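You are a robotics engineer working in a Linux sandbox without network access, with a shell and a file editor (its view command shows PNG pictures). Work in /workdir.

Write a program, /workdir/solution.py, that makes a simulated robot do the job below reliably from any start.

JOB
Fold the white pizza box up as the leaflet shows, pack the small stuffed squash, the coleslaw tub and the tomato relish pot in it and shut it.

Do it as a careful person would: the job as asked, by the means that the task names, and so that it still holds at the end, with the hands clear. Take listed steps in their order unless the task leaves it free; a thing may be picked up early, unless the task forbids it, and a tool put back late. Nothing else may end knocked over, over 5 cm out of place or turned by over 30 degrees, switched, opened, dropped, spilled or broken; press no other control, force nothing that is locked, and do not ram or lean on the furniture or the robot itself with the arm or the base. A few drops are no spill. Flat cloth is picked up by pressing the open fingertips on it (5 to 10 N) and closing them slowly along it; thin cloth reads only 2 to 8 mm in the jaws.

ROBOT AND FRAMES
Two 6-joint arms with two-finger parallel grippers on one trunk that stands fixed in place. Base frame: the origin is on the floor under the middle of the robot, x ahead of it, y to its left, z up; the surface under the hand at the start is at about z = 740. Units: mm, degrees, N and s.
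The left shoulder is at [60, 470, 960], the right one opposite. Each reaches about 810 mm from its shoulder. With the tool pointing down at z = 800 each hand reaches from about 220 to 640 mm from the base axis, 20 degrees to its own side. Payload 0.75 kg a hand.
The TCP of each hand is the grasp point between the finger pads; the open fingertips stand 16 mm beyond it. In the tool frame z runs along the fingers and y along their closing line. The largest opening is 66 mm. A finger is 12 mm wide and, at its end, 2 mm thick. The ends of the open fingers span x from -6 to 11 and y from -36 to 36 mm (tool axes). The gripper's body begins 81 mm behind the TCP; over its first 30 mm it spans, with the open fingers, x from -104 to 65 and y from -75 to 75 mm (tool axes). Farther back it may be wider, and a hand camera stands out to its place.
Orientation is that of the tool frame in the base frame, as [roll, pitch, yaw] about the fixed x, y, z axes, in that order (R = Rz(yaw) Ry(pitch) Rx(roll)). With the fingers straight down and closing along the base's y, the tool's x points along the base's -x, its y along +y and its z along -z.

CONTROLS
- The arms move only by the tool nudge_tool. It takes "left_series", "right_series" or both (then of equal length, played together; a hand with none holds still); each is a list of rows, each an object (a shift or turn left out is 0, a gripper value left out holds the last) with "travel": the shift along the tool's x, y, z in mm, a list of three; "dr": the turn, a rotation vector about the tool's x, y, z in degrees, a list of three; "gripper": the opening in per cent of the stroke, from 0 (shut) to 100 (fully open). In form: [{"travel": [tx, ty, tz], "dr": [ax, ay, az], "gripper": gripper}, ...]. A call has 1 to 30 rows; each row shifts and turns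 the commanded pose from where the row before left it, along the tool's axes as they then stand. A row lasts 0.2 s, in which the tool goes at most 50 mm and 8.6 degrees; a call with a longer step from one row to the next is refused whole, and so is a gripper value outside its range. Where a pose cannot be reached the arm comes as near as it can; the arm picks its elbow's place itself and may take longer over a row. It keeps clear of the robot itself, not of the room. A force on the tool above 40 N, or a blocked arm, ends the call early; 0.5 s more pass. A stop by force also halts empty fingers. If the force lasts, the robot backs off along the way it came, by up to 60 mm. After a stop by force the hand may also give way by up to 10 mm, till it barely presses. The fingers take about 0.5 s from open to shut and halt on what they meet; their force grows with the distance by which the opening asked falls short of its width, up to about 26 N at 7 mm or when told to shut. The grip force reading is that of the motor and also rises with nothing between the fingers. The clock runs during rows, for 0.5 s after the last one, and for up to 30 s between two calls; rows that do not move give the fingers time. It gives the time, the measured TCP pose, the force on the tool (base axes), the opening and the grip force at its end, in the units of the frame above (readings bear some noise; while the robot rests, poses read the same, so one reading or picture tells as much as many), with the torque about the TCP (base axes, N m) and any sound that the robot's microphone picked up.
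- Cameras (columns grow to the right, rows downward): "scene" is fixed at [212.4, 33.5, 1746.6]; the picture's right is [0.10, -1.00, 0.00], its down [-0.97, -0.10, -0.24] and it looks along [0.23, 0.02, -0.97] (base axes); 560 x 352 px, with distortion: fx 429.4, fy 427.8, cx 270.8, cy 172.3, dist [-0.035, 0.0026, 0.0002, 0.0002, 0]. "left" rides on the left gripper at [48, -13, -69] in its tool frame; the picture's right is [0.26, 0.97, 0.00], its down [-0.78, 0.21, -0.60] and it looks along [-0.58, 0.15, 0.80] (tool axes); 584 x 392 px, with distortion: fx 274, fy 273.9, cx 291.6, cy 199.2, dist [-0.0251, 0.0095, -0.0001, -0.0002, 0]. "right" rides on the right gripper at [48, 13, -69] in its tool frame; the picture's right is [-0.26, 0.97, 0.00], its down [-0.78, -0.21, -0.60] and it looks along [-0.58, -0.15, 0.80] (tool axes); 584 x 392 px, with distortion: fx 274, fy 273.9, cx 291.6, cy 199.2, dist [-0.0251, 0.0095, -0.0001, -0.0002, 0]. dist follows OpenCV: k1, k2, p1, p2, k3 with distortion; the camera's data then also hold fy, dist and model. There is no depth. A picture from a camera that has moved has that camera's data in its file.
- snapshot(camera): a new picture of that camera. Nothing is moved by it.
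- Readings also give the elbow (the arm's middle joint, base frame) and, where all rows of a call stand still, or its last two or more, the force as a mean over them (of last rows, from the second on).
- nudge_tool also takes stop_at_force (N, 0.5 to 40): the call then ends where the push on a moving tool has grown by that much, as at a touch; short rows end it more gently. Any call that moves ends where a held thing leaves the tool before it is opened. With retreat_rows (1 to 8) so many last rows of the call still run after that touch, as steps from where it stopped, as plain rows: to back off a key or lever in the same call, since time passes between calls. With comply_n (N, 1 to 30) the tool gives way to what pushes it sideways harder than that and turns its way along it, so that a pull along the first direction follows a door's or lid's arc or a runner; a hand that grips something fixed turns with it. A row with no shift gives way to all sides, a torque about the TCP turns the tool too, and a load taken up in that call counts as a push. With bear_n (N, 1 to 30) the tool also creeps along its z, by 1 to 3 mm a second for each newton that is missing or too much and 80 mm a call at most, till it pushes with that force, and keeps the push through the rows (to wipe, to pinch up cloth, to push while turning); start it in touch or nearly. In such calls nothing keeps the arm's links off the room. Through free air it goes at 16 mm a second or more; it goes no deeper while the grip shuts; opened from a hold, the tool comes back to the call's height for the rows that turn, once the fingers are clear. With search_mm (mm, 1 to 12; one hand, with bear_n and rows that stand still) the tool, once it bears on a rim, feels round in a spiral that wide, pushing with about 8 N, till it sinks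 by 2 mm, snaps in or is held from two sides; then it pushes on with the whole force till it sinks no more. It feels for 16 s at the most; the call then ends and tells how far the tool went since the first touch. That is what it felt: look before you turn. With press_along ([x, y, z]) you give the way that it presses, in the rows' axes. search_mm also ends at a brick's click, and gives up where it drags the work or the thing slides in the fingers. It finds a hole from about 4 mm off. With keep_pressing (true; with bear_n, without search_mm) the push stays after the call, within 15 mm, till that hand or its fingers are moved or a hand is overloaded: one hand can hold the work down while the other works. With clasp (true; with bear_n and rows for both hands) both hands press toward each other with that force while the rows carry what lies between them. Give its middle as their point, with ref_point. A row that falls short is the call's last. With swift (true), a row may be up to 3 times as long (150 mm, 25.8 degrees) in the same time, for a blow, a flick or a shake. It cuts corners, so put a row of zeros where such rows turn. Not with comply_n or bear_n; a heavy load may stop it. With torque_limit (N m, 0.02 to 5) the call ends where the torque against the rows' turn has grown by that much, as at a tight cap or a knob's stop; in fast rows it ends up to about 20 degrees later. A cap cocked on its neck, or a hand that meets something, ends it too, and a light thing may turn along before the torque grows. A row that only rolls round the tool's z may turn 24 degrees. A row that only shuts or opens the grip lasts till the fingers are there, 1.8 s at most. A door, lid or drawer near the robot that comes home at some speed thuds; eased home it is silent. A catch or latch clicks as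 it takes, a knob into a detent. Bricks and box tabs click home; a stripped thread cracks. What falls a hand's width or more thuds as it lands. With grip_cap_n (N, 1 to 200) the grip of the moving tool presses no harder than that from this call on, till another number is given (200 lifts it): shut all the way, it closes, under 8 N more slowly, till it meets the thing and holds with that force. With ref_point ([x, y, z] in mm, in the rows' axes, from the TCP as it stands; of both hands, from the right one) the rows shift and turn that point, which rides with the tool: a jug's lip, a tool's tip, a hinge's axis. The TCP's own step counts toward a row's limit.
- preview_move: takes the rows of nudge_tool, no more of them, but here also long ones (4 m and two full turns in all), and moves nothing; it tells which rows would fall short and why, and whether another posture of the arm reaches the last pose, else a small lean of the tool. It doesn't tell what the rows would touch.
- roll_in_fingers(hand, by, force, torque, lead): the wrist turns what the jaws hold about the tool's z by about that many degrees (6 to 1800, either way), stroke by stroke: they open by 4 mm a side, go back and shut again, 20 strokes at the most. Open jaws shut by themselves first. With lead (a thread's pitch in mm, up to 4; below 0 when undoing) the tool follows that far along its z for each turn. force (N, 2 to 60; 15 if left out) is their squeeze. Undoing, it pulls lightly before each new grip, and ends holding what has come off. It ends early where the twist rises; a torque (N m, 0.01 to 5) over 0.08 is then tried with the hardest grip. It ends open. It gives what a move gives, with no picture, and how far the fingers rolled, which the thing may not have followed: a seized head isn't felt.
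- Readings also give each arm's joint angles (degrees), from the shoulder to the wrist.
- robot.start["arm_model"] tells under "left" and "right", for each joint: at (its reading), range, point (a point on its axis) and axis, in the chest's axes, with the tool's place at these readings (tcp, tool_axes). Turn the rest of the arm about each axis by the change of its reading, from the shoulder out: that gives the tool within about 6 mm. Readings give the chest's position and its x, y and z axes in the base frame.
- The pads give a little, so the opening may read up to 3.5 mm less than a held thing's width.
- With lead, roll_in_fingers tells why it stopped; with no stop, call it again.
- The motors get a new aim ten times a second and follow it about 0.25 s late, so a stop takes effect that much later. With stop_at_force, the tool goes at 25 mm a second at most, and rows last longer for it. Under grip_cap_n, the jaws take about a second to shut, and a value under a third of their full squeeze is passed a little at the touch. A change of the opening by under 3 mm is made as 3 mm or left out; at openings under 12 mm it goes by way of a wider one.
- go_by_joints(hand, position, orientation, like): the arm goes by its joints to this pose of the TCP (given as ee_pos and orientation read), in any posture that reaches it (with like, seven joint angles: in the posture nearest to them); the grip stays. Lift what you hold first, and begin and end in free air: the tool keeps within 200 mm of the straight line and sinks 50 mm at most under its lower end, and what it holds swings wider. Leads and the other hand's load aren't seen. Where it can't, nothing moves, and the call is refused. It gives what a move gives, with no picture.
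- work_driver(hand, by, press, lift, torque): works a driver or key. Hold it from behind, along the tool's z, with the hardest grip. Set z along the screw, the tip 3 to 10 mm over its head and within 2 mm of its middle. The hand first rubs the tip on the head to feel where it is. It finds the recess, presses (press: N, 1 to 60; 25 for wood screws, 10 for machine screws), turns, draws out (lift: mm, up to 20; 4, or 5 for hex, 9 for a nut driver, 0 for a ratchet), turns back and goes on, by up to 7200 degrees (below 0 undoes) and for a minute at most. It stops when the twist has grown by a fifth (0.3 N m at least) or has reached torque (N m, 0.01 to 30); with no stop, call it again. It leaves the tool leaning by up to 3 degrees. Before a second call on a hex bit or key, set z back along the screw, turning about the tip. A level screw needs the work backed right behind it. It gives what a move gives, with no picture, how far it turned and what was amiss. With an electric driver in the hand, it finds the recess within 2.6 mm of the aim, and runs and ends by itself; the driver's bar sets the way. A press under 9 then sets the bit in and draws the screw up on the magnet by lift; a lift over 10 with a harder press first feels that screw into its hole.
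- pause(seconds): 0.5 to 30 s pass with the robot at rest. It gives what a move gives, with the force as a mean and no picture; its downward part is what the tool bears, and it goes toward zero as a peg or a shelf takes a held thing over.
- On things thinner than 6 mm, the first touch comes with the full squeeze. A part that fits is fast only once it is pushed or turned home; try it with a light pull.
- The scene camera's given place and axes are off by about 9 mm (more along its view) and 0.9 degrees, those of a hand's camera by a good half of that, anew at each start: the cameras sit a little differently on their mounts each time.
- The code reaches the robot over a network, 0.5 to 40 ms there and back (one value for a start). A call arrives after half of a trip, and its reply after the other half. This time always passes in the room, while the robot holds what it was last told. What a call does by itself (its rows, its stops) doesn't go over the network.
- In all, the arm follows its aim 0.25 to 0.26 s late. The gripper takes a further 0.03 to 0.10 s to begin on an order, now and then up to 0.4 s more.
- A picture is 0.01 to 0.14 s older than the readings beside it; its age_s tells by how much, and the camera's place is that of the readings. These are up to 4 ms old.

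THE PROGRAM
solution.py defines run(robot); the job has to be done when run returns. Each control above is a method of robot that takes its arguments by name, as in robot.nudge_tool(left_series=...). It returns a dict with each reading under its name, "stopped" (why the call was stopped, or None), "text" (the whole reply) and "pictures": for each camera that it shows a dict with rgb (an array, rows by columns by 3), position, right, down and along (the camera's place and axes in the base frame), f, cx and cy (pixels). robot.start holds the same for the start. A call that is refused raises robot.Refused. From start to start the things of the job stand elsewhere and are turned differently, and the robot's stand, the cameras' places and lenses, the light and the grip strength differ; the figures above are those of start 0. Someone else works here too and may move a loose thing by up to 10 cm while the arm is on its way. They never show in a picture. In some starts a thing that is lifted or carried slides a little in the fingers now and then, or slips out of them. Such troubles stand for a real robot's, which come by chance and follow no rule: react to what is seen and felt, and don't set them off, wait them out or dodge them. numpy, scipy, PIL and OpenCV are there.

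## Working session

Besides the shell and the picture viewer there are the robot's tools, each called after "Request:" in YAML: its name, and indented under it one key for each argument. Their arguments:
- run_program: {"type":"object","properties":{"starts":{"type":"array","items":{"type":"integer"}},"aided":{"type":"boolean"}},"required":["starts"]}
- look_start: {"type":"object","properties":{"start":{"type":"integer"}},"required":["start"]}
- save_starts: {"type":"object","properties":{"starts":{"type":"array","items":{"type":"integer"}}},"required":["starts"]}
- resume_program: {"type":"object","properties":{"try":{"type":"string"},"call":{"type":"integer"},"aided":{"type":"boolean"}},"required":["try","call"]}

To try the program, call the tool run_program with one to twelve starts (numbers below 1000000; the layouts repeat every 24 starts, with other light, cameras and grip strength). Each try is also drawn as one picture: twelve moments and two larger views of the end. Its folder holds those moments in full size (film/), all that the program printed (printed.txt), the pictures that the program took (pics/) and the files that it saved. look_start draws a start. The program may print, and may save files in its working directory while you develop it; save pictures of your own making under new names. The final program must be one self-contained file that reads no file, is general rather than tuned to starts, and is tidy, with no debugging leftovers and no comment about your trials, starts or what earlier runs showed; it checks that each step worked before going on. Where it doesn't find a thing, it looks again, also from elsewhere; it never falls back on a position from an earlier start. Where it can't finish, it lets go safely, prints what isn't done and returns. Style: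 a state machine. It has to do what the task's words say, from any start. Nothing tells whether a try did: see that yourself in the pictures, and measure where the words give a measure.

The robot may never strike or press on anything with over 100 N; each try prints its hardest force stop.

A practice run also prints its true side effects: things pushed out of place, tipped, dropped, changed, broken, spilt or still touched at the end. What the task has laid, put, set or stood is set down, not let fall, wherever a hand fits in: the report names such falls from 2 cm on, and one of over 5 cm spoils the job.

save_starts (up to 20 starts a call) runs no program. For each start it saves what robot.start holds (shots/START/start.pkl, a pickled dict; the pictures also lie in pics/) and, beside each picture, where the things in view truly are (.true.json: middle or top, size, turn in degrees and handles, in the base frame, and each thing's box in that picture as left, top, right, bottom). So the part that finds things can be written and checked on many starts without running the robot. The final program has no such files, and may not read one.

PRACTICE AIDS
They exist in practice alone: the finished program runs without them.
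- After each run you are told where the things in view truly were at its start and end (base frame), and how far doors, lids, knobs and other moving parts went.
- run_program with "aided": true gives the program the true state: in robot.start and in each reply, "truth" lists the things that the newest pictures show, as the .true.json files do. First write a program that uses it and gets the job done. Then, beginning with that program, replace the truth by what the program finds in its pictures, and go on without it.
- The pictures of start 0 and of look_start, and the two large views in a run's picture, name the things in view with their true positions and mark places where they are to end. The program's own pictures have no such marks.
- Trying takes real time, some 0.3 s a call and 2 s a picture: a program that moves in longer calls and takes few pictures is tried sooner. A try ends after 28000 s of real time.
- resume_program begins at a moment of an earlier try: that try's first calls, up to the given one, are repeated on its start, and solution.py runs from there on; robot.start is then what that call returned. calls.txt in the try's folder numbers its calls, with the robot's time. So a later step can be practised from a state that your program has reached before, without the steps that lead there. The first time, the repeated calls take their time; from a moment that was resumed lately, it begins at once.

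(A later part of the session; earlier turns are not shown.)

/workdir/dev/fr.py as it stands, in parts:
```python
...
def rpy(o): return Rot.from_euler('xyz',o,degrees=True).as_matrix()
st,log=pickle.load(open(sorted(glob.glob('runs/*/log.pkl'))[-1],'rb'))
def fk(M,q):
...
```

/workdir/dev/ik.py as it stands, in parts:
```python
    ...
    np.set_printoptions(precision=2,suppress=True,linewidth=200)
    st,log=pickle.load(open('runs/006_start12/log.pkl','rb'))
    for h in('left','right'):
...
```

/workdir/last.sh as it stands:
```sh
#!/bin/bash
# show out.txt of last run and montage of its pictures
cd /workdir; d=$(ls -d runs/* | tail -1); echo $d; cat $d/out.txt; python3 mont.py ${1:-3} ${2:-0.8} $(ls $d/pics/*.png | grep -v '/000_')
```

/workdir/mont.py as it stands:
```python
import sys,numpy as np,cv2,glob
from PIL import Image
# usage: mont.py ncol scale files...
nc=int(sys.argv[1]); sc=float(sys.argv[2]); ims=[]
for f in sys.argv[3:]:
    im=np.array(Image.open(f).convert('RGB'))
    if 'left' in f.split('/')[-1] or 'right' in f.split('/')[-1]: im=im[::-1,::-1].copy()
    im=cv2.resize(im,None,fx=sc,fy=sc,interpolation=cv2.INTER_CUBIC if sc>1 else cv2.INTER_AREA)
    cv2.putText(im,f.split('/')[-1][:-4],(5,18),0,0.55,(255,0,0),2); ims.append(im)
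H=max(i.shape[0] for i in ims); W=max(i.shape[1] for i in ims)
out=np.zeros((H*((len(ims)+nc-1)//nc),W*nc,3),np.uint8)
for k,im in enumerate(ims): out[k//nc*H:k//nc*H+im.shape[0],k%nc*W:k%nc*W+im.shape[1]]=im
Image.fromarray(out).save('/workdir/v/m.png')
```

```bash
cd /workdir
cat > dev/lib2.py <<'EOF'
import numpy as np, cv2, json, pickle
from scipy.spatial.transform import Rotation as Rot
np.set_printoptions(precision=1,suppress=True,linewidth=200)
def rpy(o): return Rot.from_euler('xyz',o,degrees=True).as_matrix()
def rv(v): return Rot.from_rotvec(np.array(v,float),degrees=True).as_matrix()
def rvec(R): return Rot.from_matrix(R).as_rotvec(degrees=True)
def unit(v): v=np.array(v,float); return v/np.linalg.norm(v)
def rx(a): a=np.radians(a); c,s=np.cos(a),np.sin(a); return np.array([[1,0,0],[0,c,-s],[0,s,c]])
def ry(a): a=np.radians(a); c,s=np.cos(a),np.sin(a); return np.array([[c,0,s],[0,1,0],[-s,0,c]])
def rz(a): a=np.radians(a); c,s=np.cos(a),np.sin(a); return np.array([[c,-s,0],[s,c,0],[0,0,1]])
def frame(z,y):
    z=unit(z); y=np.array(y,float); y=unit(y-z*(y@z)); return np.column_stack([np.cross(y,z),y,z])
DOWN=frame([0,0,-1],[0,1,0])
def tipv(side,op): return np.array([4.6,side*op/2,14.6])
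def print(*a):
    with open('out.txt','a') as f: f.write(' '.join(str(x) for x in a)+'\n')
L1,L2,L3,OFF=305.94,300.,200.,11.31
LO=np.array([-175,-104,2,-175,-105,-175.]); HI=np.array([175,70,178,175,126,175.])
PLAY=np.array([.14,.66,.4,.1,.2,.15])
def fk(h,q):
    s=1 if h=='right' else -1
    W=rz(s*q[0]); e=np.array([60,-470*s,960.])+W@ry(q[1]+OFF)@[0,0,L1]; F=W@ry(q[1]+q[2]); R=F@rz(s*q[3])@ry(q[4])@rz(s*q[5])
    return e+F@[0,0,L2]+L3*R[:,2],R
def ik(h,p,R):
    s=1 if h=='right' else -1
    w=p-L3*R[:,2]-[60,-470*s,960.]
    a=np.degrees(np.arctan2(w[1],w[0])); r=np.hypot(w[0],w[1]); d=np.linalg.norm(w)
    c=np.clip((d*d-L1*L1-L2*L2)/(2*L1*L2),-1,1); el=np.degrees(np.arccos(c))
    up=np.degrees(np.arctan2(r,w[2])-np.arctan2(L2*np.sqrt(1-c*c),L1+L2*c))
    M=(rz(a)@ry(up+el)).T@R
    return np.array([s*a,up-OFF,el+OFF,s*np.degrees(np.arctan2(M[1,2],M[0,2])),np.degrees(np.arccos(np.clip(M[2,2],-1,1))),s*np.degrees(np.arctan2(M[2,1],-M[2,0]))])
class Arm:
    def __init__(s,h,rd):
        s.h=h; s.dp=np.zeros(3); s.dR=np.eye(3); s.play=np.zeros(6); s.bias=np.zeros(6); s.read(rd); s.sync()
    def read(s,rd):
        s.rp=np.array(rd[s.h+'_ee_pos']); s.rR=rpy(rd[s.h+'_orientation']); s.op=rd[s.h+'_opening']; s.F=np.array(rd[s.h+'_contact_force']); s.gf=rd[s.h+'_gripper_force']; s.q=ik(s.h,s.rp,s.rR)
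    def sync(s): s.sent=(s.rp,s.rR); s.goal=s.pose(); s.qd=s.q; s.play=s.play*0
    def pose(s): return s.rp+s.dp,s.dR@s.rR
    def joints(s,p,R): return ik(s.h,p-s.dp,s.dR.T@R)
    def tip(s,side=0): p,R=s.pose(); return p+R@tipv(side,s.op)
    def rows(s,wps,step,turn,comp):
        p,R=s.goal; sp,sR=s.sent; qd=s.qd; play=s.play; out=[]
        for w in wps:
            P=p if w[0] is None else np.array(w[0],float); Q=R if len(w)<2 or w[1] is None else w[1]; g=w[2] if len(w)>2 else None
            d=rvec(R.T@Q); n=max(1,int(np.ceil(max(np.linalg.norm(P-p)/step,np.linalg.norm(d)/turn)))); dp=(P-p)/n
            for i in range(n):
                R=R@rv(d/n); p=p+dp; q=s.joints(p,R)
                if np.any(q<LO+1) or np.any(q>HI-1) or q[2]<25 or q[4]<8: print('LIMIT',s.h,q,p)
                if comp: play=np.clip(play+2*(q-qd),-PLAY,PLAY)
                qd=q; cp,cR=fk(s.h,q+play+s.bias)
                row={'travel':(sR.T@(cp-sp)).tolist(),'dr':rvec(sR.T@cR).tolist()}; sp,sR=cp,cR
                if g is not None: row['gripper']=float(np.clip(g/.66,0,100))
                out.append((row,(p,R),(sp,sR),qd,play))
        return out
class Bot:
    def __init__(s,robot):
        s.r=robot; s.last=robot.start; s.arms={h:Arm(h,s.last) for h in('left','right')}; s.L=s.arms['left']; s.R=s.arms['right']
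        s.R.dp=np.array([.4,.6,-1.3]); s.R.dR=rv([1.1,.44,-2.36]); s.L.dp=np.array([0,0,-7.6]); s.R.sync(); s.L.sync()
    def take(s,rd):
        s.last=rd
        for a in s.arms.values(): a.read(rd)
        return rd
    def go(s,left=None,right=None,step=35,turn=6,tag=None,free=False,comp=True,**kw):
        ser={h:s.arms[h].rows(w,step,turn,comp) for h,w in(('left',left),('right',right)) if w}
        n=max(len(v) for v in ser.values())
        for h,v in ser.items():
            while len(v)<n: v.append(({'travel':[0,0,0]},*v[-1][1:]))
        for i in range(0,n,30):
            s.take(s.r.nudge_tool(**{h+'_series':[x[0] for x in v[i:i+30]] for h,v in ser.items()},**kw))
            for h,v in ser.items(): a=s.arms[h]; a.goal,a.sent,a.qd,a.play=v[min(i+29,n-1)][1:]
            if s.last['stopped'] or 'out of reach' in s.last['text']:
                print('STOP',s.last['stopped'])
                for h in ser: s.arms[h].sync()
                break
        extra=[l for l in s.last['text'].split('\n') if not l.startswith(('left_','right_','chest','time','truth','stops so')) and 'joints allow' not in l]
        if extra and tag is None: print(*extra)
        for h in ser:
            a=s.arms[h]
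            if free: a.bias=a.bias+(a.qd-a.q)
            if tag is not None: print(tag,h[0],'e',a.pose()[0]-a.goal[0],'tips',*([a.tip(1),a.tip(-1)] if a.op>3 else [a.tip()]),'F',a.F,'op',a.op,a.gf,s.tr(),*extra)
        return s.last
    def tr(s):
        T={t['name'][16:]:t for t in s.last.get('truth',[]) if t['name'].startswith('white')}
        return ' '.join([f"{n}={T[n]['now']:.0f}" for n in T if abs(T[n].get('now',0))>=1]+([f"box{T['']['centre']},{T['']['yaw']},{T['']['tilt']}"] if '' in T else []))
    def snap(s,c): return s.take(s.r.snapshot(camera=c))['pictures'][c]
    def pause(s,t): s.take(s.r.pause(seconds=t)); print('pause',s.tr())
def box(b):
    t=[t for t in b.last['truth'] if t['name']=='white pizza box'][0]; return np.array([*t['centre'][:2],740.]),rz(t['yaw']-180)
def lean(d,t):
    d=unit([d[0],d[1],0]); t=np.radians(t); return frame(d*np.sin(t)+[0,0,-np.cos(t)],np.cross([0,0,1],d))
def at(tip,R,op=0,side=0): return (np.array(tip,float)-R@tipv(side,op),R,op)
EOF
cat > dev/e7.py <<'EOF'

def run(robot):
    b=Bot(robot)
    C,B=box(b)
    RL=lean([360,-580],35); hold=C+[-30,60,2.8]
    RR=ry(-10)@frame([0,0,-1],[-1,0,0])
    def P(x,z): return at(C+[-101.5-x,-55,z],RR)
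    print(b.R.joints(*P(55,0)[:2]))
    b.go(left=[at(hold+[0,20,70],RL),at(hold+[0,0,12],RL)],right=[P(60,120),P(58,15)],tag='pre',free=True)
    b.go(left=[at(hold+[0,0,4],RL)],right=[P(58,1)],tag='pre2',free=True,step=5)
    b.go(left=[at(hold+[0,0,-14],RL)],step=4,tag='Lpress')
    b.snap('scene')
    b.go(right=[P(54,-4)],step=3,tag='down')
    b.go(right=[P(46,-4)],step=3,tag='in')
    def Q(r,a): a=np.radians(a); return P(r*np.cos(a),r*np.sin(a)-2)
    for a in (10,20,30): b.go(right=[Q(45,a)],step=3,tag='arc%d'%a)
    b.go(right=[Q(45,15),P(56,4)],step=6,tag='rel')
    prev=15
    for a in [45,60,75,90,105,120,135]:
        b.go(right=[Q(42 if x<45 else 38,x) for x in list(range(prev,a,15))+[a]],step=8,tag='to%d'%a)
        if a in(90,135): b.snap('scene')
        prev=max(15,a-60)
        b.go(right=[Q(42 if x<45 else 38,x) for x in range(a-15,prev-1,-15)],step=12,tag='back')
    b.go(right=[Q(70,30),Q(120,60)],tag='away')
    for k in range(2): b.pause(5)
EOF
cat dev/lib2.py dev/e7.py > solution.py
```

```text
(no output)
```

Request:
run_program:
  starts: [12]
  aided: true

```text
start 12: the program crashed; ended at 7 s after 4 calls; force stops 0; side effects: supper box is still touched; picture: runs/013_start12/film.png
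truly, at the start (base frame, mm): white pizza box middle [422.0, -164.0, 741.0], turned -180.0 degrees; small stuffed squash middle [593.0, 152.0, 768.0], turned -86.0 degrees; white pizza box inside top [422.0, -165.0, 743.0], turned -180.0 degrees; coleslaw tub middle [473.0, 145.0, 769.0], turned -86.0 degrees; tomato relish pot middle [396.0, 140.0, 765.0], turned -86.0 degrees; cherry cheese board middle [518.0, 147.0, 745.0], turned -86.0 degrees; white pizza box right side middle [296.0, -164.0, 741.0], turned to -0.0 degrees (shut 90.0, open 0.0); white pizza box back wall middle [422.0, -275.0, 741.0], turned to -0.0 degrees (shut 90.0, open 0.0); white pizza box front wall middle [422.0, -53.0, 741.0], turned to -0.0 degrees (shut 90.0, open 0.0); white pizza box right back ear middle [296.0, -275.0, 741.0], turned to 0.0 degrees (shut 90.0, open 0.0); white pizza box right front ear middle [296.0, -52.0, 741.0], turned to -0.0 degrees (shut 90.0, open 0.0); white pizza box wall top middle [421.0, -25.0, 741.0], turned to -0.0 degrees (shut 90.0, open 0.0); white pizza box left side middle [548.0, -163.0, 741.0], turned to 0.0 degrees (shut 90.0, open 0.0); white pizza box inner wall middle [421.0, 3.0, 741.0], turned to -0.0 degrees (shut 90.0, open 0.0); white pizza box left back ear middle [548.0, -274.0, 741.0], turned to 0.0 degrees (shut 90.0, open 0.0); white pizza box left front ear middle [548.0, -51.0, 741.0], turned to -0.0 degrees (shut 90.0, open 0.0)
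truly, at the end (base frame, mm): white pizza box middle [425.0, -172.0, 741.0], turned 180.0 degrees; small stuffed squash middle [593.0, 152.0, 768.0], turned -86.0 degrees; white pizza box inside top [425.0, -173.0, 743.0], turned 180.0 degrees; coleslaw tub middle [473.0, 145.0, 769.0], turned -86.0 degrees; tomato relish pot middle [396.0, 140.0, 765.0], turned -86.0 degrees; white pizza box front wall middle [426.0, -60.0, 742.0], turned to 0.1 degrees (shut 90.0, open 0.0); white pizza box right side middle [299.0, -171.0, 742.0], turned to 0.1 degrees (shut 90.0, open 0.0); white pizza box right back ear middle [299.0, -282.0, 742.0], turned to 0.2 degrees (shut 90.0, open 0.0); white pizza box wall top middle [426.0, -32.0, 742.0], turned to -0.0 degrees (shut 90.0, open 0.0); white pizza box right front ear middle [299.0, -59.0, 742.0], turned to 0.0 degrees (shut 90.0, open 0.0); white pizza box inner wall middle [426.0, -5.0, 742.0], turned to -0.0 degrees (shut 90.0, open 0.0); white pizza box left front ear middle [552.0, -59.0, 742.0], turned to 0.0 degrees (shut 90.0, open 0.0); white pizza box left side middle [552.0, -172.0, 742.0], turned to 0.2 degrees (shut 90.0, open 0.0); white pizza box back wall middle [425.0, -283.0, 741.0], turned to 0.0 degrees (shut 90.0, open 0.0); white pizza box right lid wing middle [309.0, -392.0, 742.0], turned to 0.0 degrees (shut 90.0, open 0.0); white pizza box left back ear middle [551.0, -282.0, 742.0], turned to 0.1 degrees (shut 90.0, open 0.0)
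truly, parts that move: white pizza box right side turns from 90 (shut) to 0 (open) degrees: -0 at the start, -0 to 0.1 on the way, 0.1 at the end; white pizza box back wall turns from 90 (shut) to 0 (open) degrees: -0 at the start, -0 to -0 on the way, 0 at the end; white pizza box front wall turns from 90 (shut) to 0 (open) degrees: -0 at the start, -0 to 0.1 on the way, 0.1 at the end; white pizza box right back ear turns from 90 (shut) to 0 (open) degrees: 0 at the start, 0 to 0.2 on the way, 0.2 at the end; white pizza box right front ear turns from 90 (shut) to 0 (open) degrees: -0 at the start, -0 to -0 on the way, 0 at the end; white pizza box wall top turns from 90 (shut) to 0 (open) degrees: -0 at the start, -0 to -0 on the way, -0 at the end; white pizza box left side turns from 90 (shut) to 0 (open) degrees: 0 at the start, 0 to 0.2 on the way, 0.2 at the end; white pizza box inner wall turns from 90 (shut) to 0 (open) degrees: -0 at the start, -0 to -0 on the way, -0 at the end
Traceback (most recent call last):
  File "solution.py", line 103, in run
    b.snap('scene')
    ~~~~~~^^^^^^^^^
  File "solution.py", line 85, in snap
    def snap(s,c): return s.take(s.r.snapshot(camera=c))['pictures'][c]
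                          ~~~~~~^^^^^^^^^^^^^^^^^^^^^^^^
  File "solution.py", line 61, in take
    for a in s.arms.values(): a.read(rd)
                              ~~~~~~^^^^
  File "solution.py", line 36, in read
    s.rp=np.array(rd[s.h+'_ee_pos']); s.rR=rpy(rd[s.h+'_orientation']); s.op=rd[s.h+'_opening']; s.F=np.array(rd[s.h+'_contact_force']); s.gf=rd[s.h+'_gripper_force']; s.q=ik(s.h,s.rp,s.rR)
                  ~~^^^^^^^^^^^^^^^
KeyError: 'left_ee_pos'
```

```bash
cd /workdir; ./last.sh 2 1.2
```

```text
runs/013_start12
[ 57.1  21.5 130.6 -22.5  24.5 -15.1]
STOP None
pre l e [0. 0. 0.] tips [ 394.7 -102.6  750.7] F [-2.1  3.8  1.9] op 0.0 16.5 box[422.0, -164.0, 741.0],-180.0,0 right hand out of reach, approached as far as the arm can: row 20 (row 20: the arm would meet the robot's body; short by 10.0 mm and 0.0 degrees)
pre r e [0. 0. 0.] tips [ 263.3 -219.2  764.5] F [0.2 2.  1.3] op 0.0 16.3 box[422.0, -164.0, 741.0],-180.0,0 right hand out of reach, approached as far as the arm can: row 20 (row 20: the arm would meet the robot's body; short by 10.0 mm and 0.0 degrees)
STOP None
pre2 l e [0. 0. 0.] tips [ 390.7 -104.1  742.8] F [0.3 0.4 2.1] op 0.0 16.5 box[422.0, -164.0, 741.0],-180.0,0 right hand out of reach, approached as far as the arm can: row 1 (row 1: the arm would meet the robot's body; short by 9.0 mm and 1.0 degrees)
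pre2 r e [0. 0. 0.] tips [ 263.2 -219.5  764.2] F [-0.1  1.4  2.1] op 0.0 16.5 box[422.0, -164.0, 741.0],-180.0,0 right hand out of reach, approached as far as the arm can: row 1 (row 1: the arm would meet the robot's body; short by 9.0 mm and 1.0 degrees)
Lpress l e [ 2.5 -7.  13.6] tips [ 394.7 -111.4  742.5] F [-4.6  7.5 16.3] op 0.0 16.2 box[425.0, -171.0, 741.0],180.0,0
```

```bash
cd /workdir && cat > dev/stiff.py <<'EOF'
import sys; sys.path.insert(0,'dev')
exec(open('dev/lib2.py').read().replace('def print','def print_'))
np.set_printoptions(precision=2)
def jac(h,q):
    p,R=fk(h,q); J=[]
    for j in range(6):
        p2,R2=fk(h,q+np.eye(6)[j]*.01); J.append(np.r_[(p2-p)/1000,np.radians(rvec(R2@R.T))]/np.radians(.01))
    return np.array(J).T
st,log=pickle.load(open('runs/006_start12/log.pkl','rb'))
for h in('left','right'):
    QC=np.array([ik(h,*c[h]) for c,rd in log]); Q=np.array([ik(h,np.array(rd[h+'_ee_pos']),rpy(rd[h+'_orientation'])) for c,rd in log])
    T=np.array([-jac(h,q).T@np.r_[rd[h+'_contact_force'],rd[h+'_moment']] for q,(c,rd) in zip(Q,log)]); lag=QC-Q
    for j in range(6):
        k=np.polyfit(T[:,j],lag[:,j],1); print(h,j,'deg/Nm',k,'corr %.2f'%np.corrcoef(T[:,j],lag[:,j])[0,1],'Trange',np.percentile(T[:,j],[10,90]))
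h='left'; R=lean([360,-580],35); q=ik(h,np.array([394.7,-111.4,750.1])-R@tipv(0,0),R); qc=ik(h,np.array([394.7-2.5,-111.4+7,750.1-13.6])-R@tipv(0,0),R)
print(qc-q,-jac(h,q).T@[-4.6,7.5,16.3,0,0,0])
EOF
python3 dev/stiff.py
```

```text
left 0 deg/Nm [0.02 0.01] corr 0.03 Trange [-0.2   0.38]
left 1 deg/Nm [ 0.81 -0.05] corr 0.51 Trange [-0.54  0.4 ]
left 2 deg/Nm [0.31 0.05] corr 0.71 Trange [-1.1   1.24]
left 3 deg/Nm [0.08 0.19] corr 0.02 Trange [-0.13  0.11]
left 4 deg/Nm [ 0.08 -0.13] corr 0.14 Trange [-0.65  0.77]
left 5 deg/Nm [ 1.02 -0.1 ] corr 0.11 Trange [-0.05  0.04]
right 0 deg/Nm [ 0.17 -0.08] corr 0.26 Trange [-0.28  0.4 ]
right 1 deg/Nm [ 0.1  -0.23] corr 0.08 Trange [-0.67  0.48]
right 2 deg/Nm [0.3  0.34] corr 0.70 Trange [-1.47  1.4 ]
right 3 deg/Nm [ 0.22 -0.34] corr 0.07 Trange [-0.1   0.12]
right 4 deg/Nm [ 0.03 -0.3 ] corr 0.07 Trange [-0.9   0.96]
right 5 deg/Nm [-0.05  0.07] corr -0.00 Trange [-0.03  0.04]
[-0.13  0.06  2.85 -0.13 -2.91  0.08] [-0.16  9.14  3.53  0.02  0.43  0.  ]
```

```bash
cd /workdir && python3 -c "
import json,numpy as np
rows=[]
for i in range(24):
    T={}
    for c in ('scene','left','right'):
        for t in json.load(open(f'shots/{i}/pics/000_{c}.true.json'))['things']: T[t['name']]=t
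    b=T['white pizza box']; c=np.array(b['centre'][:2]); y=(b['yaw']-180+180)%360-180
    a=np.radians(y); R=np.array([[np.cos(a),-np.sin(a)],[np.sin(a),np.cos(a)]])
    f=lambda n:(R.T@(np.array(T[n]['centre'][:2])-c)).round(0) if n in T else None
    print(i,c,'yaw',y,'dL',np.hypot(*(c-[60,470])).round(),'dR',np.hypot(*(c-[60,-470])).round(),'board',T['cherry cheese board']['centre'][:2],f('cherry cheese board'),(T['cherry cheese board']['yaw']+90-y+90)%180-90,'sq',f('small stuffed squash'),'tub',f('coleslaw tub'),'pot',f('tomato relish pot'),[n for n in T if not n.startswith(('white','small','cole','tomato','cherry'))])
"; python3 mont.py 6 0.42 $(for i in $(seq 0 23); do echo shots/$i/pics/000_scene.png; done)
```

```text
Traceback (most recent call last):
  File "<string>", line 11, in <module>
    print(i,c,'yaw',y,'dL',np.hypot(*(c-[60,470])).round(),'dR',np.hypot(*(c-[60,-470])).round(),'board',T['cherry cheese board']['centre'][:2],f('cherry cheese board'),(T['cherry cheese board']['yaw']+90-y+90)%180-90,'sq',f('small stuffed squash'),'tub',f('coleslaw tub'),'pot',f('tomato relish pot'),[n for n in T if not n.startswith(('white','small','cole','tomato','cherry'))])
                                                                                                         ~^^^^^^^^^^^^^^^^^^^^^^^
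KeyError: 'cherry cheese board'
```

View /workdir/v/m.png

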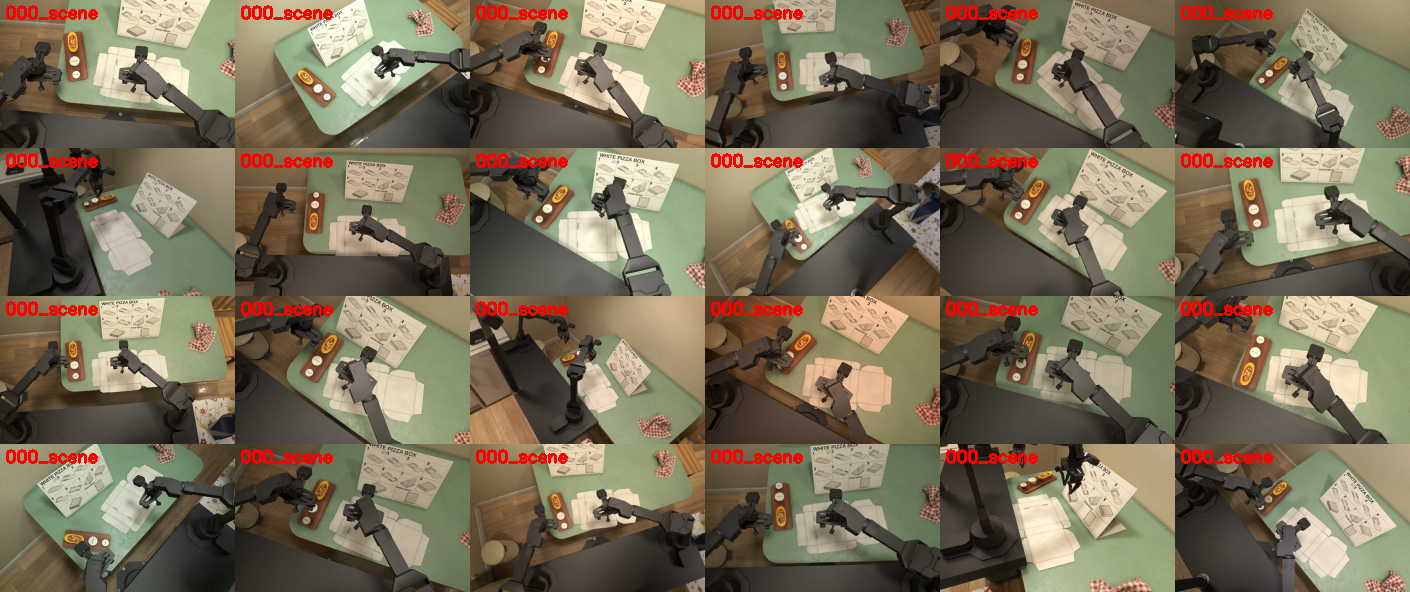

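```bash
cd /workdir && python3 -c "
import json,numpy as np
rows=[]
for i in range(24):
    T={}
    for c in ('scene','left','right'):
        for t in json.load(open(f'shots/{i}/pics/000_{c}.true.json'))['things']: T[t['name']]=t
    b=T['white pizza box']; c=np.array(b['centre'][:2]); y=(b['yaw']-180+180)%360-180
    a=np.radians(y); R=np.array([[np.cos(a),-np.sin(a)],[np.sin(a),np.cos(a)]])
    f=lambda n:(R.T@(np.array(T[n]['centre'][:2])-c)).round(0) if n in T else None
    print(i,c,'yaw',y,'dL',np.hypot(*(c-[60,470])).round(),'dR',np.hypot(*(c-[60,-470])).round(),'board',f('cherry cheese board'),(T['small stuffed squash']['yaw']+90-y+90)%180-90,'sq',f('small stuffed squash'),'tub',f('coleslaw tub'),'pot',f('tomato relish pot'))
"
```

```text
0 [437. -16.] yaw -5.0 dL 615.0 dR 590.0 board None 19.0 sq [123. 351.] tub [  9. 312.] pot [-63. 287.]
1 [ 479. -153.] yaw 11.0 dL 751.0 dR 525.0 board None 3.0 sq [292. 311.] tub [173. 306.] pot [ 95. 302.]
2 [384. -87.] yaw -4.0 dL 644.0 dR 502.0 board [ 61. 323.] 5.0 sq [135. 330.] tub [ 16. 320.] pot [-61. 313.]
3 [396. -74.] yaw -11.0 dL 639.0 dR 519.0 board [ 10. 312.] 6.0 sq [ 84. 320.] tub [-35. 307.] pot [-112.  299.]
4 [427. -85.] yaw -17.0 dL 665.0 dR 532.0 board None 36.0 sq [-32. 338.] tub [-130.  268.] pot [-193.  223.]
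5 [ 357. -168.] yaw 2.0 dL 704.0 dR 424.0 board [ 37. 298.] -16.0 sq [109. 278.] tub [ -6. 310.] pot [-80. 331.]
6 [ 410. -210.] yaw 3.0 dL 765.0 dR 436.0 board [ 13. 330.] 1.0 sq [ 87. 332.] tub [-32. 329.] pot [-109.  327.]
7 [320. -24.] yaw -1.0 dL 558.0 dR 516.0 board [165. 301.] -1.0 sq [ 90. 302.] tub [210. 301.] pot [287. 300.]
8 [ 327. -151.] yaw 30.0 dL 676.0 dR 416.0 board [185. 233.] -35.0 sq [247. 190.] tub [148. 258.] pot [ 84. 301.]
9 [ 440. -197.] yaw -14.0 dL 768.0 dR 468.0 board [-104.  250.] 10.0 sq [-30. 264.] tub [-148.  242.] pot [-223.  229.]
10 [ 411. -145.] yaw -5.0 dL 708.0 dR 478.0 board [-27. 292.] 6.0 sq [ 48. 299.] tub [-71. 287.] pot [-148.  279.]
11 [ 427. -154.] yaw -4.0 dL 724.0 dR 484.0 board None 7.0 sq [224. 312.] tub [104. 298.] pot [ 28. 289.]
12 [ 422. -164.] yaw 0.0 dL 730.0 dR 474.0 board [ 96. 311.] 4.0 sq [171. 316.] tub [ 51. 309.] pot [-26. 304.]
13 [411. -48.] yaw 23.0 dL 626.0 dR 549.0 board [124. 243.] -19.0 sq [194. 219.] tub [ 81. 258.] pot [  8. 283.]
14 [ 392. -203.] yaw -11.0 dL 750.0 dR 426.0 board [-16. 302.] 4.0 sq [-90. 297.] tub [ 29. 305.] pot [106. 310.]
15 [427. -47.] yaw 20.0 dL 634.0 dR 560.0 board [160. 275.] -35.0 sq [221. 232.] tub [122. 300.] pot [ 59. 344.]
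16 [346. -91.] yaw 7.0 dL 630.0 dR 475.0 board [ 64. 258.] -9.0 sq [138. 246.] tub [ 20. 266.] pot [-56. 278.]
17 [366.  -7.] yaw 13.0 dL 567.0 dR 555.0 board [ 46. 279.] -10.0 sq [-28. 291.] tub [ 90. 272.] pot [166. 258.]
18 [ 511. -321.] yaw 9.0 dL 911.0 dR 475.0 board None 27.0 sq [151. 403.] tub [ 45. 348.] pot [-23. 313.]
19 [ 415. -232.] yaw -6.0 dL 787.0 dR 427.0 board [ 13. 316.] 2.0 sq [ 88. 318.] tub [-32. 314.] pot [-109.  311.]
20 [437. -44.] yaw -11.0 dL 637.0 dR 569.0 board [ 14. 287.] 13.0 sq [ 87. 304.] tub [-30. 276.] pot [-105.  259.]
21 [404. -35.] yaw 6.0 dL 611.0 dR 555.0 board [160. 270.] 0.0 sq [ 85. 270.] tub [204. 270.] pot [282. 270.]
22 [ 311. -292.] yaw -2.0 dL 802.0 dR 308.0 board [ 71. 345.] 27.0 sq [138. 378.] tub [ 31. 324.] pot [-38. 290.]
23 [ 456. -147.] yaw 8.0 dL 733.0 dR 511.0 board [ 54. 344.] 1.0 sq [129. 344.] tub [  9. 343.] pot [-68. 343.]
```

```bash
cd /workdir && python3 - <<'EOF'
s=open('dev/lib2.py').read()
s=s.replace("def snap(s,c): return s.take(s.r.snapshot(camera=c))['pictures'][c]","""def snap(s,c):
        r=s.r.snapshot(camera=c)
        if 'truth' in r: s.last['truth']=r['truth']
        return r['pictures'][c]""")
s=s.replace("            if free: a.bias","            s.log.append((h,tag,ik(h,*a.sent),a.q,a.F,s.last[h+'_moment'],a.play,a.bias)); pickle.dump(s.log,open('log.pkl','wb'))\n            if free: a.bias")
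s=s.replace("s.r=robot; s.last","s.log=[]; s.r=robot; s.last")
open('dev/lib2.py','w').write(s)
EOF
cat > dev/e7.py <<'EOF'

def run(robot):
    b=Bot(robot)
    C,B=box(b)
    R=DOWN; p=C+[0,0,2.8]
    b.go(right=[at(p+[0,0,30],R,66),at(p+[0,0,8],R,66)],left=[([330,150,900],DOWN)],free=True,tag='over')
    b.go(right=[at(p+[0,0,-3],R,66)],step=4,tag='press')
    b.go(right=[at(p+[60,35,-3],R,66),at(p+[60,35,60],R,66)],step=15,tag='drag',free=True)
    b.snap('scene'); C,B=box(b); print(b.tr())
    RL=lean([400,-540],35); hold=C+[-10,60,2.8]
    RR=ry(-6)@frame([0,0,-1],[1,0,0])
    def P(x,z): return at(C+B@[-101.5-x,-55,z],RR,66,-1)
    print(b.R.joints(*P(55,0)[:2]))
    b.go(left=[at(hold+[0,20,70],RL),at(hold+[0,0,12],RL)],right=[P(60,80),P(58,15)],tag='pre',free=True)
    b.go(left=[at(hold+[0,0,4],RL)],right=[P(58,5)],tag='pre2',free=True,step=5)
    b.go(left=[at(hold+[-4,6,-14],RL)],step=4,tag='Lpress')
    C,B=box(b)
    b.go(right=[P(54,-1)],step=3,tag='down')
    b.go(right=[P(43,-1)],step=3,tag='in')
    def Q(r,a): a=np.radians(a); return P(r*np.cos(a),r*np.sin(a)-2)
    for a in (10,20,30): b.go(right=[Q(43,a)],step=3,tag='arc%d'%a)
    b.go(right=[Q(43,15),P(56,4)],step=6,tag='rel')
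    prev=15
    for a in [45,60,75,90,105,120,135]:
        b.go(right=[Q(42 if x<45 else 38,x) for x in list(range(prev,a,15))+[a]],step=8,tag='to%d'%a)
        if a in(90,135): b.snap('scene')
        prev=max(15,a-75)
        b.go(right=[Q(42 if x<45 else 38,x) for x in range(a-15,prev-1,-15)],step=12,tag='back')
    for k in range(2): b.pause(5)
EOF
cat dev/lib2.py dev/e7.py > solution.py
```

```text
(no output)
```

Request:
run_program:
  starts: [12]
  aided: true

```text
start 12: the program ran to its end; ended at 59 s after 31 calls; force stops 0; side effects: supper box is still touched; picture: runs/014_start12/film.png
truly, at the start (base frame, mm): white pizza box middle [422.0, -164.0, 741.0], turned -180.0 degrees; small stuffed squash middle [593.0, 152.0, 768.0], turned -86.0 degrees; white pizza box inside top [422.0, -165.0, 743.0], turned -180.0 degrees; coleslaw tub middle [473.0, 145.0, 769.0], turned -86.0 degrees; tomato relish pot middle [396.0, 140.0, 765.0], turned -86.0 degrees; cherry cheese board middle [518.0, 147.0, 745.0], turned -86.0 degrees; white pizza box right side middle [296.0, -164.0, 741.0], turned to -0.0 degrees (shut 90.0, open 0.0); white pizza box back wall middle [422.0, -275.0, 741.0], turned to -0.0 degrees (shut 90.0, open 0.0); white pizza box front wall middle [422.0, -53.0, 741.0], turned to -0.0 degrees (shut 90.0, open 0.0); white pizza box right back ear middle [296.0, -275.0, 741.0], turned to 0.0 degrees (shut 90.0, open 0.0); white pizza box right front ear middle [296.0, -52.0, 741.0], turned to -0.0 degrees (shut 90.0, open 0.0); white pizza box wall top middle [421.0, -25.0, 741.0], turned to -0.0 degrees (shut 90.0, open 0.0); white pizza box left side middle [548.0, -163.0, 741.0], turned to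 0.0 degrees (shut 90.0, open 0.0); white pizza box inner wall middle [421.0, 3.0, 741.0], turned to -0.0 degrees (shut 90.0, open 0.0); white pizza box left back ear middle [548.0, -274.0, 741.0], turned to 0.0 degrees (shut 90.0, open 0.0); white pizza box left front ear middle [548.0, -51.0, 741.0], turned to -0.0 degrees (shut 90.0, open 0.0)
truly, at the end (base frame, mm): white pizza box middle [469.0, -135.0, 741.0], turned 178.0 degrees; small stuffed squash middle [593.0, 152.0, 768.0], turned -86.0 degrees; white pizza box inside top [469.0, -136.0, 743.0], turned 178.0 degrees; coleslaw tub middle [473.0, 145.0, 769.0], turned -86.0 degrees; tomato relish pot middle [396.0, 140.0, 765.0], turned -86.0 degrees; white pizza box front wall middle [474.0, -23.0, 742.0], turned to 0.1 degrees (shut 90.0, open 0.0); white pizza box wall top middle [475.0, 4.0, 742.0], turned to -0.0 degrees (shut 90.0, open 0.0); white pizza box right back ear middle [339.0, -240.0, 742.0], turned to 0.2 degrees (shut 90.0, open 0.0); white pizza box right side middle [343.0, -129.0, 742.0], turned to 0.2 degrees (shut 90.0, open 0.0); white pizza box inner wall middle [476.0, 32.0, 742.0], turned to -0.0 degrees (shut 90.0, open 0.0); white pizza box back wall middle [465.0, -246.0, 741.0], turned to 0.0 degrees (shut 90.0, open 0.0); white pizza box right front ear middle [348.0, -17.0, 742.0], turned to 0.0 degrees (shut 90.0, open 0.0); white pizza box left front ear middle [600.0, -27.0, 742.0], turned to 0.0 degrees (shut 90.0, open 0.0); white pizza box left side middle [595.0, -140.0, 742.0], turned to 0.2 degrees (shut 90.0, open 0.0); white pizza box right lid wing middle [344.0, -350.0, 742.0], turned to 0.1 degrees (shut 90.0, open 0.0); white pizza box lid middle [460.0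, -352.0, 741.0], turned to -0.0 degrees (shut 90.0, open 0.0)
truly, parts that move: white pizza box right side turns from 90 (shut) to 0 (open) degrees: -0 at the start, -0 to 0.2 on the way, 0.2 at the end; white pizza box back wall turns from 90 (shut) to 0 (open) degrees: -0 at the start, -0 to -0 on the way, 0 at the end; white pizza box front wall turns from 90 (shut) to 0 (open) degrees: -0 at the start, -0 to 0.1 on the way, 0.1 at the end; white pizza box right back ear turns from 90 (shut) to 0 (open) degrees: 0 at the start, 0 to 0.3 on the way, 0.2 at the end; white pizza box right front ear turns from 90 (shut) to 0 (open) degrees: -0 at the start, -0 to -0 on the way, 0 at the end; white pizza box wall top turns from 90 (shut) to 0 (open) degrees: -0 at the start, -0 to -0 on the way, -0 at the end; white pizza box left side turns from 90 (shut) to 0 (open) degrees: 0 at the start, 0 to 0.3 on the way, 0.2 at the end; white pizza box inner wall turns from 90 (shut) to 0 (open) degrees: -0 at the start, -0 to -0 on the way, -0 at the end
```

```bash
cd /workdir; ./last.sh 2 1.2
```

```text
runs/014_start12
over l e [-0.5 -2.2 -0.6] tips [324.9 180.7 884.8] [325.  114.8 884.8] F [ 0.  -0.5  0.9] op 65.9 0.0 box[422.0, -164.0, 741.0],-180.0,0
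over r e [-1.   0.5  0.3] tips [ 420.9 -130.6  751.1] [ 421.1 -196.5  751.1] F [-0.7  0.6  1. ] op 65.9 0.0 box[422.0, -164.0, 741.0],-180.0,0
press r e [-1.1 -0.3  2.8] tips [ 420.6 -131.6  742.5] [ 421.1 -197.1  742.7] F [-6.7 -4.4 11. ] op 65.5 0.0 box[422.0, -164.0, 741.0],-180.0,0
drag r e [-0.8 -1.8 -8.1] tips [481.  -98.  794.5] [ 481.  -163.9  795. ] F [ 0.1  0.7 -2.4] op 65.9 0.0 box[468.0, -133.0, 741.0],177.0,0
box[468.0, -133.0, 741.0],177.0,0
[ 48.2  29.3 112.1  -9.3  35.3 143.3]
pre l e [ 1.1  3.8 -3.5] tips [459.1 -69.  751.2] F [-3.   4.4  2.3] op 0.0 18.2 box[468.0, -133.0, 741.0],177.0,0
pre r e [2.8 1.4 5.1] tips [ 374.3 -178.1  767.5] [ 308.9 -178.   759.8] F [-0.3  0.9  1.2] op 65.9 0.1 box[468.0, -133.0, 741.0],177.0,0
pre2 l e [2.1 1.  0.5] tips [460.3 -72.  747.3] F [-3.3  5.2  1.7] op 0.0 18.3 box[468.0, -133.0, 741.0],177.0,0
pre2 r e [ 0.2 -1.3 -0.7] tips [ 371.6 -180.9  751.1] [ 306.  -181.   744.4] F [-0.4  0.   1.1] op 65.9 0.0 box[468.0, -133.0, 741.0],177.0,0
Lpress l e [ 4.7 -5.8 13.5] tips [458.9 -73.1 742.4] F [-0.6  1.7 14.6] op 0.0 18.2 box[468.0, -134.0, 741.0],177.0,0
down r e [-2.1  1.5  0.7] tips [ 373.2 -178.8  746.5] [ 307.6 -180.   739.8] F [-7.3 -5.7  8.9] op 65.9 0.1 box[468.0, -134.0, 741.0],177.0,0
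in r e [-12.2   3.5   0.6] tips [ 373.8 -176.6  746. ] [ 308.3 -179.6  739.9] F [-13.3  -8.8  15.4] op 65.9 0.6 box[468.0, -134.0, 741.0],177.0,0
arc10 r e [-0.8  2.  -0. ] tips [ 386.3 -179.4  752.2] [ 320.7 -179.5  745.5] F [-0.5 -1.  -2.2] op 65.9 0.0 box[469.0, -135.0, 741.0],178.0,0
arc20 r e [-0.9  1.5 -0.4] tips [ 388.1 -180.   759.2] [ 322.5 -180.1  752.3] F [ 0.  -0.1 -2.7] op 65.9 0.0 box[469.0, -135.0, 741.0],178.0,0
arc30 r e [-1.4  1.6 -0.8] tips [ 390.8 -180.1  765.5] [ 325.2 -180.2  758.8] F [-0.6 -0.3 -3.6] op 65.9 0.0 box[469.0, -135.0, 741.0],178.0,0
rel r e [-0.6  1.6 -0.9] tips [ 372.8 -179.2  749.9] [ 307.2 -179.1  743.2] F [ 1.7  2.  -0.4] op 65.9 0.1 box[469.0, -135.0, 741.0],178.0,0
to45 r e [-2.3  1.6 -0.9] tips [ 400.1 -180.6  770.6] [ 334.5 -180.8  764.1] F [-0.9  0.  -3.2] op 65.9 0.0 box[469.0, -135.0, 741.0],178.0,0
back r e [-0.8  2.1  0.3] tips [ 388.  -179.3  756. ] [ 322.4 -179.4  749.2] F [ 0.4 -0.1  1.3] op 65.9 0.1 box[469.0, -135.0, 741.0],178.0,0
to60 r e [-2.2  1.4 -1.2] tips [ 408.2 -181.2  776.5] [ 342.6 -181.3  769.8] F [-0.1 -1.4 -3.6] op 65.9 0.1 box[469.0, -135.0, 741.0],178.0,0
back r e [-0.3  1.2 -0.2] tips [ 388.5 -180.2  755.6] [ 323.  -180.4  748.5] F [0.8 0.3 1.8] op 65.9 0.1 box[469.0, -135.0, 741.0],178.0,0
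to75 r e [-1.8  3.5  1.9] tips [ 417.7 -179.6  783.6] [ 352.2 -179.4  776.6] F [-2.4 -1.4  0.5] op 65.9 0.0 box[469.0, -135.0, 741.0],178.0,0
back r e [-0.4  3.1 -0.3] tips [ 388.4 -178.4  755.5] [ 322.9 -178.3  748.5] F [0.5 1.2 1.1] op 65.9 0.0 box[469.0, -135.0, 741.0],178.0,0
to90 r e [-1.4  1.8  0.4] tips [ 428.  -181.7  783.3] [ 362.4 -181.9  776.4] F [-3.7 -1.9  0.5] op 65.9 0.0 box[469.0, -135.0, 741.0],178.0,0
back r e [-1.3  3.3  1.4] tips [ 387.5 -178.1  757.2] [ 322.  -178.3  750.2] F [0.8 0.4 1.5] op 65.9 0.0 box[469.0, -135.0, 741.0],178.0,0
to105 r e [-1.6  2.  -0.4] tips [ 437.6 -182.   781.1] [ 372.  -182.3  774.4] F [-2.9 -2.9  0.2] op 65.9 0.0 box[469.0, -135.0, 741.0],178.0,0
back r e [-1.8  0.9 -1.1] tips [ 391.2 -180.7  764.8] [ 325.6 -180.9  757.9] F [ 3.1  3.2 -1.7] op 65.9 0.0 box[469.0, -135.0, 741.0],178.0,0
to120 r e [-2.1  2.5  0. ] tips [ 446.2 -182.   777.7] [ 380.6 -182.2  771. ] F [-2.8 -2.7  1.4] op 65.9 0.1 box[469.0, -135.0, 741.0],178.0,0
back r e [-2.3  2.6 -0.6] tips [ 400.2 -179.4  771.1] [ 334.6 -179.8  764.2] F [ 2.4  3.4 -1.9] op 65.9 0.1 box[469.0, -135.0, 741.0],178.0,0
to135 r e [-1.5  3.  -0.4] tips [ 454.6 -181.9  771.2] [ 389.1 -182.1  764.6] F [-3.6 -2.   1.1] op 65.9 0.0 box[469.0, -135.0, 741.0],178.0,0
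back r e [-2.3  2.9 -0.3] tips [ 408.1 -179.7  777.5] [ 342.5 -179.7  770.7] F [ 4.2  2.9 -1.7] op 65.9 0.1 box[469.0, -135.0, 741.0],178.0,0
pause box[469.0, -135.0, 741.0],178.0,0
pause box[469.0, -135.0, 741.0],178.0,0
```

```bash
cd /workdir && cat > dev/stiff.py <<'EOF'
import sys,glob; sys.path.insert(0,'dev')
exec(open('dev/lib2.py').read().replace('def print','def print_'))
np.set_printoptions(precision=2)
def jac(h,q):
    p,R=fk(h,q); J=[]
    for j in range(6):
        p2,R2=fk(h,q+np.eye(6)[j]*.01); J.append(np.r_[(p2-p)/1000,np.radians(rvec(R2@R.T))]/np.radians(.01))
    return np.array(J).T
log=pickle.load(open(sorted(glob.glob('runs/*/log.pkl'))[-1],'rb'))
for h,tag,qc,q,F,M,play,bias in log[:int(sys.argv[1])]:
    T=-jac(h,q).T@np.r_[F,M]; print(h[0],tag,'lag',qc-q,'T',T,'F',F,'M',M)
EOF
python3 dev/stiff.py 18
```

```text
l over lag [-0.18  0.05  0.58  0.22 -0.05 -0.34] T [-0.15  0.35  0.32 -0.02  0.02  0.02] F [ 0.  -0.5  0.9] M [0.06, 0.01, -0.02]
r over lag [-0.23  0.72  0.06 -0.2  -0.3   0.12] T [-0.4   0.37  0.1  -0.16 -0.11 -0.03] F [-0.7  0.6  1. ] M [-0.05, 0.06, -0.03]
r press lag [-0.3   1.06  0.05 -0.19 -0.9   0.58] T [-0.55  3.67 -0.49 -0.27 -1.57  0.11] F [-6.7 -4.4 11. ] M [0.22, 0.14, 0.11]
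r drag lag [-0.12 -1.56 -0.23 -0.04 -0.02  0.01] T [-0.26 -1.14 -0.43 -0.06  0.2  -0.  ] F [ 0.1  0.7 -2.4] M [0.02, -0.09, 0.0]
l pre lag [ 0.05  0.31 -0.35  0.34 -0.46 -0.2 ] T [ 0.14  0.42 -0.83 -0.01 -0.74 -0.02] F [-3.   4.4  2.3] M [0.08, 0.1, 0.0]
r pre lag [-0.03  0.52  0.49  0.06 -0.13  0.12] T [-0.31  0.5   0.39 -0.11  0.06 -0.02] F [-0.3  0.9  1.2] M [-0.04, 0.06, -0.03]
l pre2 lag [ 0.18  0.34 -0.41  0.85 -0.25 -0.28] T [ 0.28 -0.14 -1.3   0.06 -0.92  0.02] F [-3.3  5.2  1.7] M [0.1, 0.05, -0.01]
r pre2 lag [ 0.13  0.47  0.39  0.   -0.12  0.36] T [-0.08  0.27 -0.01 -0.06 -0.15 -0.02] F [-0.4  0.   1.1] M [-0.07, 0.09, -0.03]
l Lpress lag [ 0.18  0.87  1.62  0.58 -0.6  -0.29] T [0.36 9.22 4.85 0.07 1.24 0.01] F [-0.6  1.7 14.6] M [0.19, 0.1, 0.01]
r down lag [-0.32  0.45 -0.13  0.11 -0.84  0.54] T [-0.68  1.55 -2.34 -0.28 -1.78  0.18] F [-7.3 -5.7  8.9] M [0.09, 0.35, 0.18]
r in lag [-1.56  0.87 -0.98  0.28 -0.67  0.93] T [-1.69  2.68 -3.97 -0.59 -3.12  0.34] F [-13.3  -8.8  15.4] M [0.05, 0.63, 0.33]
r arc10 lag [-0.13 -1.02 -0.05  0.13 -0.06 -0.08] T [ 0.16 -0.97 -0.78 -0.01 -0.11 -0.02] F [-0.5 -1.  -2.2] M [0.1, -0.09, -0.01]
r arc20 lag [-0.13 -0.99 -0.23  0.29  0.15 -0.22] T [ 0.01 -1.03 -0.52  0.    0.04  0.01] F [ 0.  -0.1 -2.7] M [0.05, -0.07, 0.02]
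r arc30 lag [-0.19 -1.07 -0.19  0.27  0.05 -0.15] T [-0.14 -1.48 -0.93 -0.05 -0.04  0.05] F [-0.6 -0.3 -3.6] M [0.09, -0.07, 0.06]
r rel lag [ 0.2  -0.56  0.71 -0.05 -0.32  0.15] T [-0.03  0.3   0.99 -0.    0.45 -0.03] F [ 1.7  2.  -0.4] M [-0.05, 0.04, -0.04]
r to45 lag [-0.22 -1.08 -0.11  0.03 -0.26  0.01] T [-0.29 -1.34 -0.87 -0.08 -0.04  0.02] F [-0.9  0.  -3.2] M [0.04, -0.11, 0.03]
r back lag [ 0.17  0.43  0.56 -0.15 -0.18  0.38] T [0.14 0.57 0.36 0.07 0.04 0.  ] F [ 0.4 -0.1  1.3] M [-0.01, -0.01, 0.0]
r to60 lag [-0.25 -1.02 -0.38  0.32  0.18 -0.36] T [ 0.38 -1.6  -1.15  0.12 -0.17  0.02] F [-0.1 -1.4 -3.6] M [0.03, -0.11, 0.03]
```

```bash
cd /workdir && python3 - <<'EOF'
s=open('dev/lib2.py').read()
s=s.replace("class Arm:","""SOFT=np.array([.8,.17,.3,.6,.25,1.5])
def jac(h,q):
    p,R=fk(h,q); J=[]
    for j in range(6):
        p2,R2=fk(h,q+np.eye(6)[j]*.01); J.append(np.r_[(p2-p)/1000,np.radians(rvec(R2@R.T))]/np.radians(.01))
    return np.array(J).T
class Arm:""")
s=s.replace("s.qd=s.q; s.play=s.play*0","s.qd=s.q; s.play=s.play*0; s.push=np.zeros(3)")
s=s.replace("play=s.play; out=[]","play=s.play; f=s.push; out=[]")
s=s.replace("dp=(P-p)/n\n","dp=(P-p)/n\n            df=(np.array(w[3],float)-f)/n if len(w)>3 else 0*f\n")
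s=s.replace("                if comp: play","                f=f+df\n                if f.any(): q=q+SOFT*(jac(s.h,q)[:3].T@f)\n                if comp: play")
s=s.replace("(sp,sR),qd,play))","(sp,sR),qd,play,f))").replace("a.goal,a.sent,a.qd,a.play=","a.goal,a.sent,a.qd,a.play,a.push=")
s=s.replace("def at(tip,R,op=0,side=0): return (np.array(tip,float)-R@tipv(side,op),R,op)","def at(tip,R,op=0,side=0,F=(0,0,0)): return (np.array(tip,float)-R@tipv(side,op),R,op,F)")
open('dev/lib2.py','w').write(s)
EOF
cat > dev/e8.py <<'EOF'

def straddle(b,crease,out,d,cap,press,turns,sgn):
    # sgn: which finger (+1/-1) is the inner one
    out=unit(out); ax=np.cross(out,[0,0,1.])
    R=rv(-ax*2.5)@frame([0,0,-1],-out*sgn)
    inner=crease+out*(d+4-66)+[0,0,2.8]
    b.go(right=[at(inner+[0,0,50],R,66,sgn),at(inner+[0,0,6],R,66,sgn)],free=True,tag='over')
    b.go(right=[at(inner+[0,0,1],R,66,sgn),at(inner,R,66,sgn,[0,0,-press/2]),at(inner,R,66,sgn,[0,0,-press])],step=3,tag='press')
    inner=b.R.tip(sgn); F=[0,0,-press]
    b.go(right=[(inner-R@tipv(sgn,62),R,0,F)]*4,grip_cap_n=cap,tag='shut')
    inner=b.R.tip(sgn); w=b.R.op; s=w-d
    for a in turns:
        Q=rv(ax*a)@R; t=np.radians(a); wa=s*np.cos(t)+np.sqrt(d*d-(s*np.sin(t))**2)
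        b.go(right=[(inner-Q@tipv(sgn,wa),Q,0,F)],turn=2.5,tag='turn%d'%a)
        if b.R.op<wa-10: break
    p,Q=b.R.goal
    b.go(right=[(p+out*6+[0,0,4],Q,66,[0,0,0]),(p+out*10+[0,0,50],R,66)],tag='open',grip_cap_n=200)
def angle(b,n): return [t['now'] for t in b.last['truth'] if t['name']=='white pizza box '+n][0]
def run(robot):
    b=Bot(robot)
    C,B=box(b)
    R=DOWN; p=C+[0,0,2.8]
    b.go(right=[at(p+[0,0,30],R,66),at(p+[0,0,6],R,66)],left=[([330,150,900],DOWN)],free=True,tag='over')
    b.go(right=[at(p,R,66,0,[0,0,-8])],step=4,tag='press')
    b.go(right=[at(p+[50,0,0],R,66,0,[4,0,-8]),at(p+[50,0,0],R,66),at(p+[50,0,60],R,66)],step=15,tag='drag',free=True)
    b.snap('scene'); C,B=box(b); print(b.tr())
    out=B@[-1,0,0]; ax=np.cross(out,[0,0,1.]); sgn=-1
    straddle(b,C+B@[-101.5,0,0],out,48.6,6,20,[5,10,15,20,25,30,35,40],sgn)
    C,B=box(b); out=B@[-1,0,0]; ax=np.cross(out,[0,0,1.]); cr=C+B@[-101.5,0,1.4]; a=np.radians(angle(b,'right side'))
    R=frame([0,0,-1],-out*sgn); E=cr+48.6*(out*np.cos(a)+np.array([0,0,np.sin(a)]))
    o=E+out*5; o[2]=max(747,E[2]-14)
    b.go(right=[at(o+[0,0,40],R,60,-sgn),at(o,R,60,-sgn)],free=True,tag='over')
    dz=E[2]-o[2]
    for ph in [np.degrees(a),30,45,60,75,90]:
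        t=np.radians(max(ph,np.degrees(a))); w=min(50,dz/np.tan(t)+2.8/np.sin(t)); e=cr+48.6*(out*np.cos(t)+np.array([0,0,np.sin(t)]))
        b.go(right=[(e-[0,0,dz]-R@tipv(-sgn,w),R,0)]+[(None,None,0)]*2,step=4,grip_cap_n=6,tag='pinch%d'%ph)
    b.snap('scene')
    b.go(right=[(None,None,66)]*3,tag='open',grip_cap_n=200)
    for top in [90,105,120,135]:
        C,B=box(b); cr=C+B@[-101.5,0,1.4]; a=max(60,angle(b,'right side'))
        def P(ph,op): t=np.radians(ph); Q=rv(ax*(ph-90))@R; return (cr+28*(out*np.cos(t)+np.array([0,0,np.sin(t)]))-Q@tipv(0,0),Q,op)
        b.go(right=[P(a,50),P(a,0),P(a,0)]+[P(x,0) for x in np.arange(a,top,7)]+[P(top,0)],tag='to%d'%top)
        b.go(right=[P(top,50),P(top-15,66),P(top-35,66)],tag='open')
    b.snap('scene'); b.pause(10)
EOF
cat dev/lib2.py dev/e8.py > solution.py
```

```text
(no output)
```

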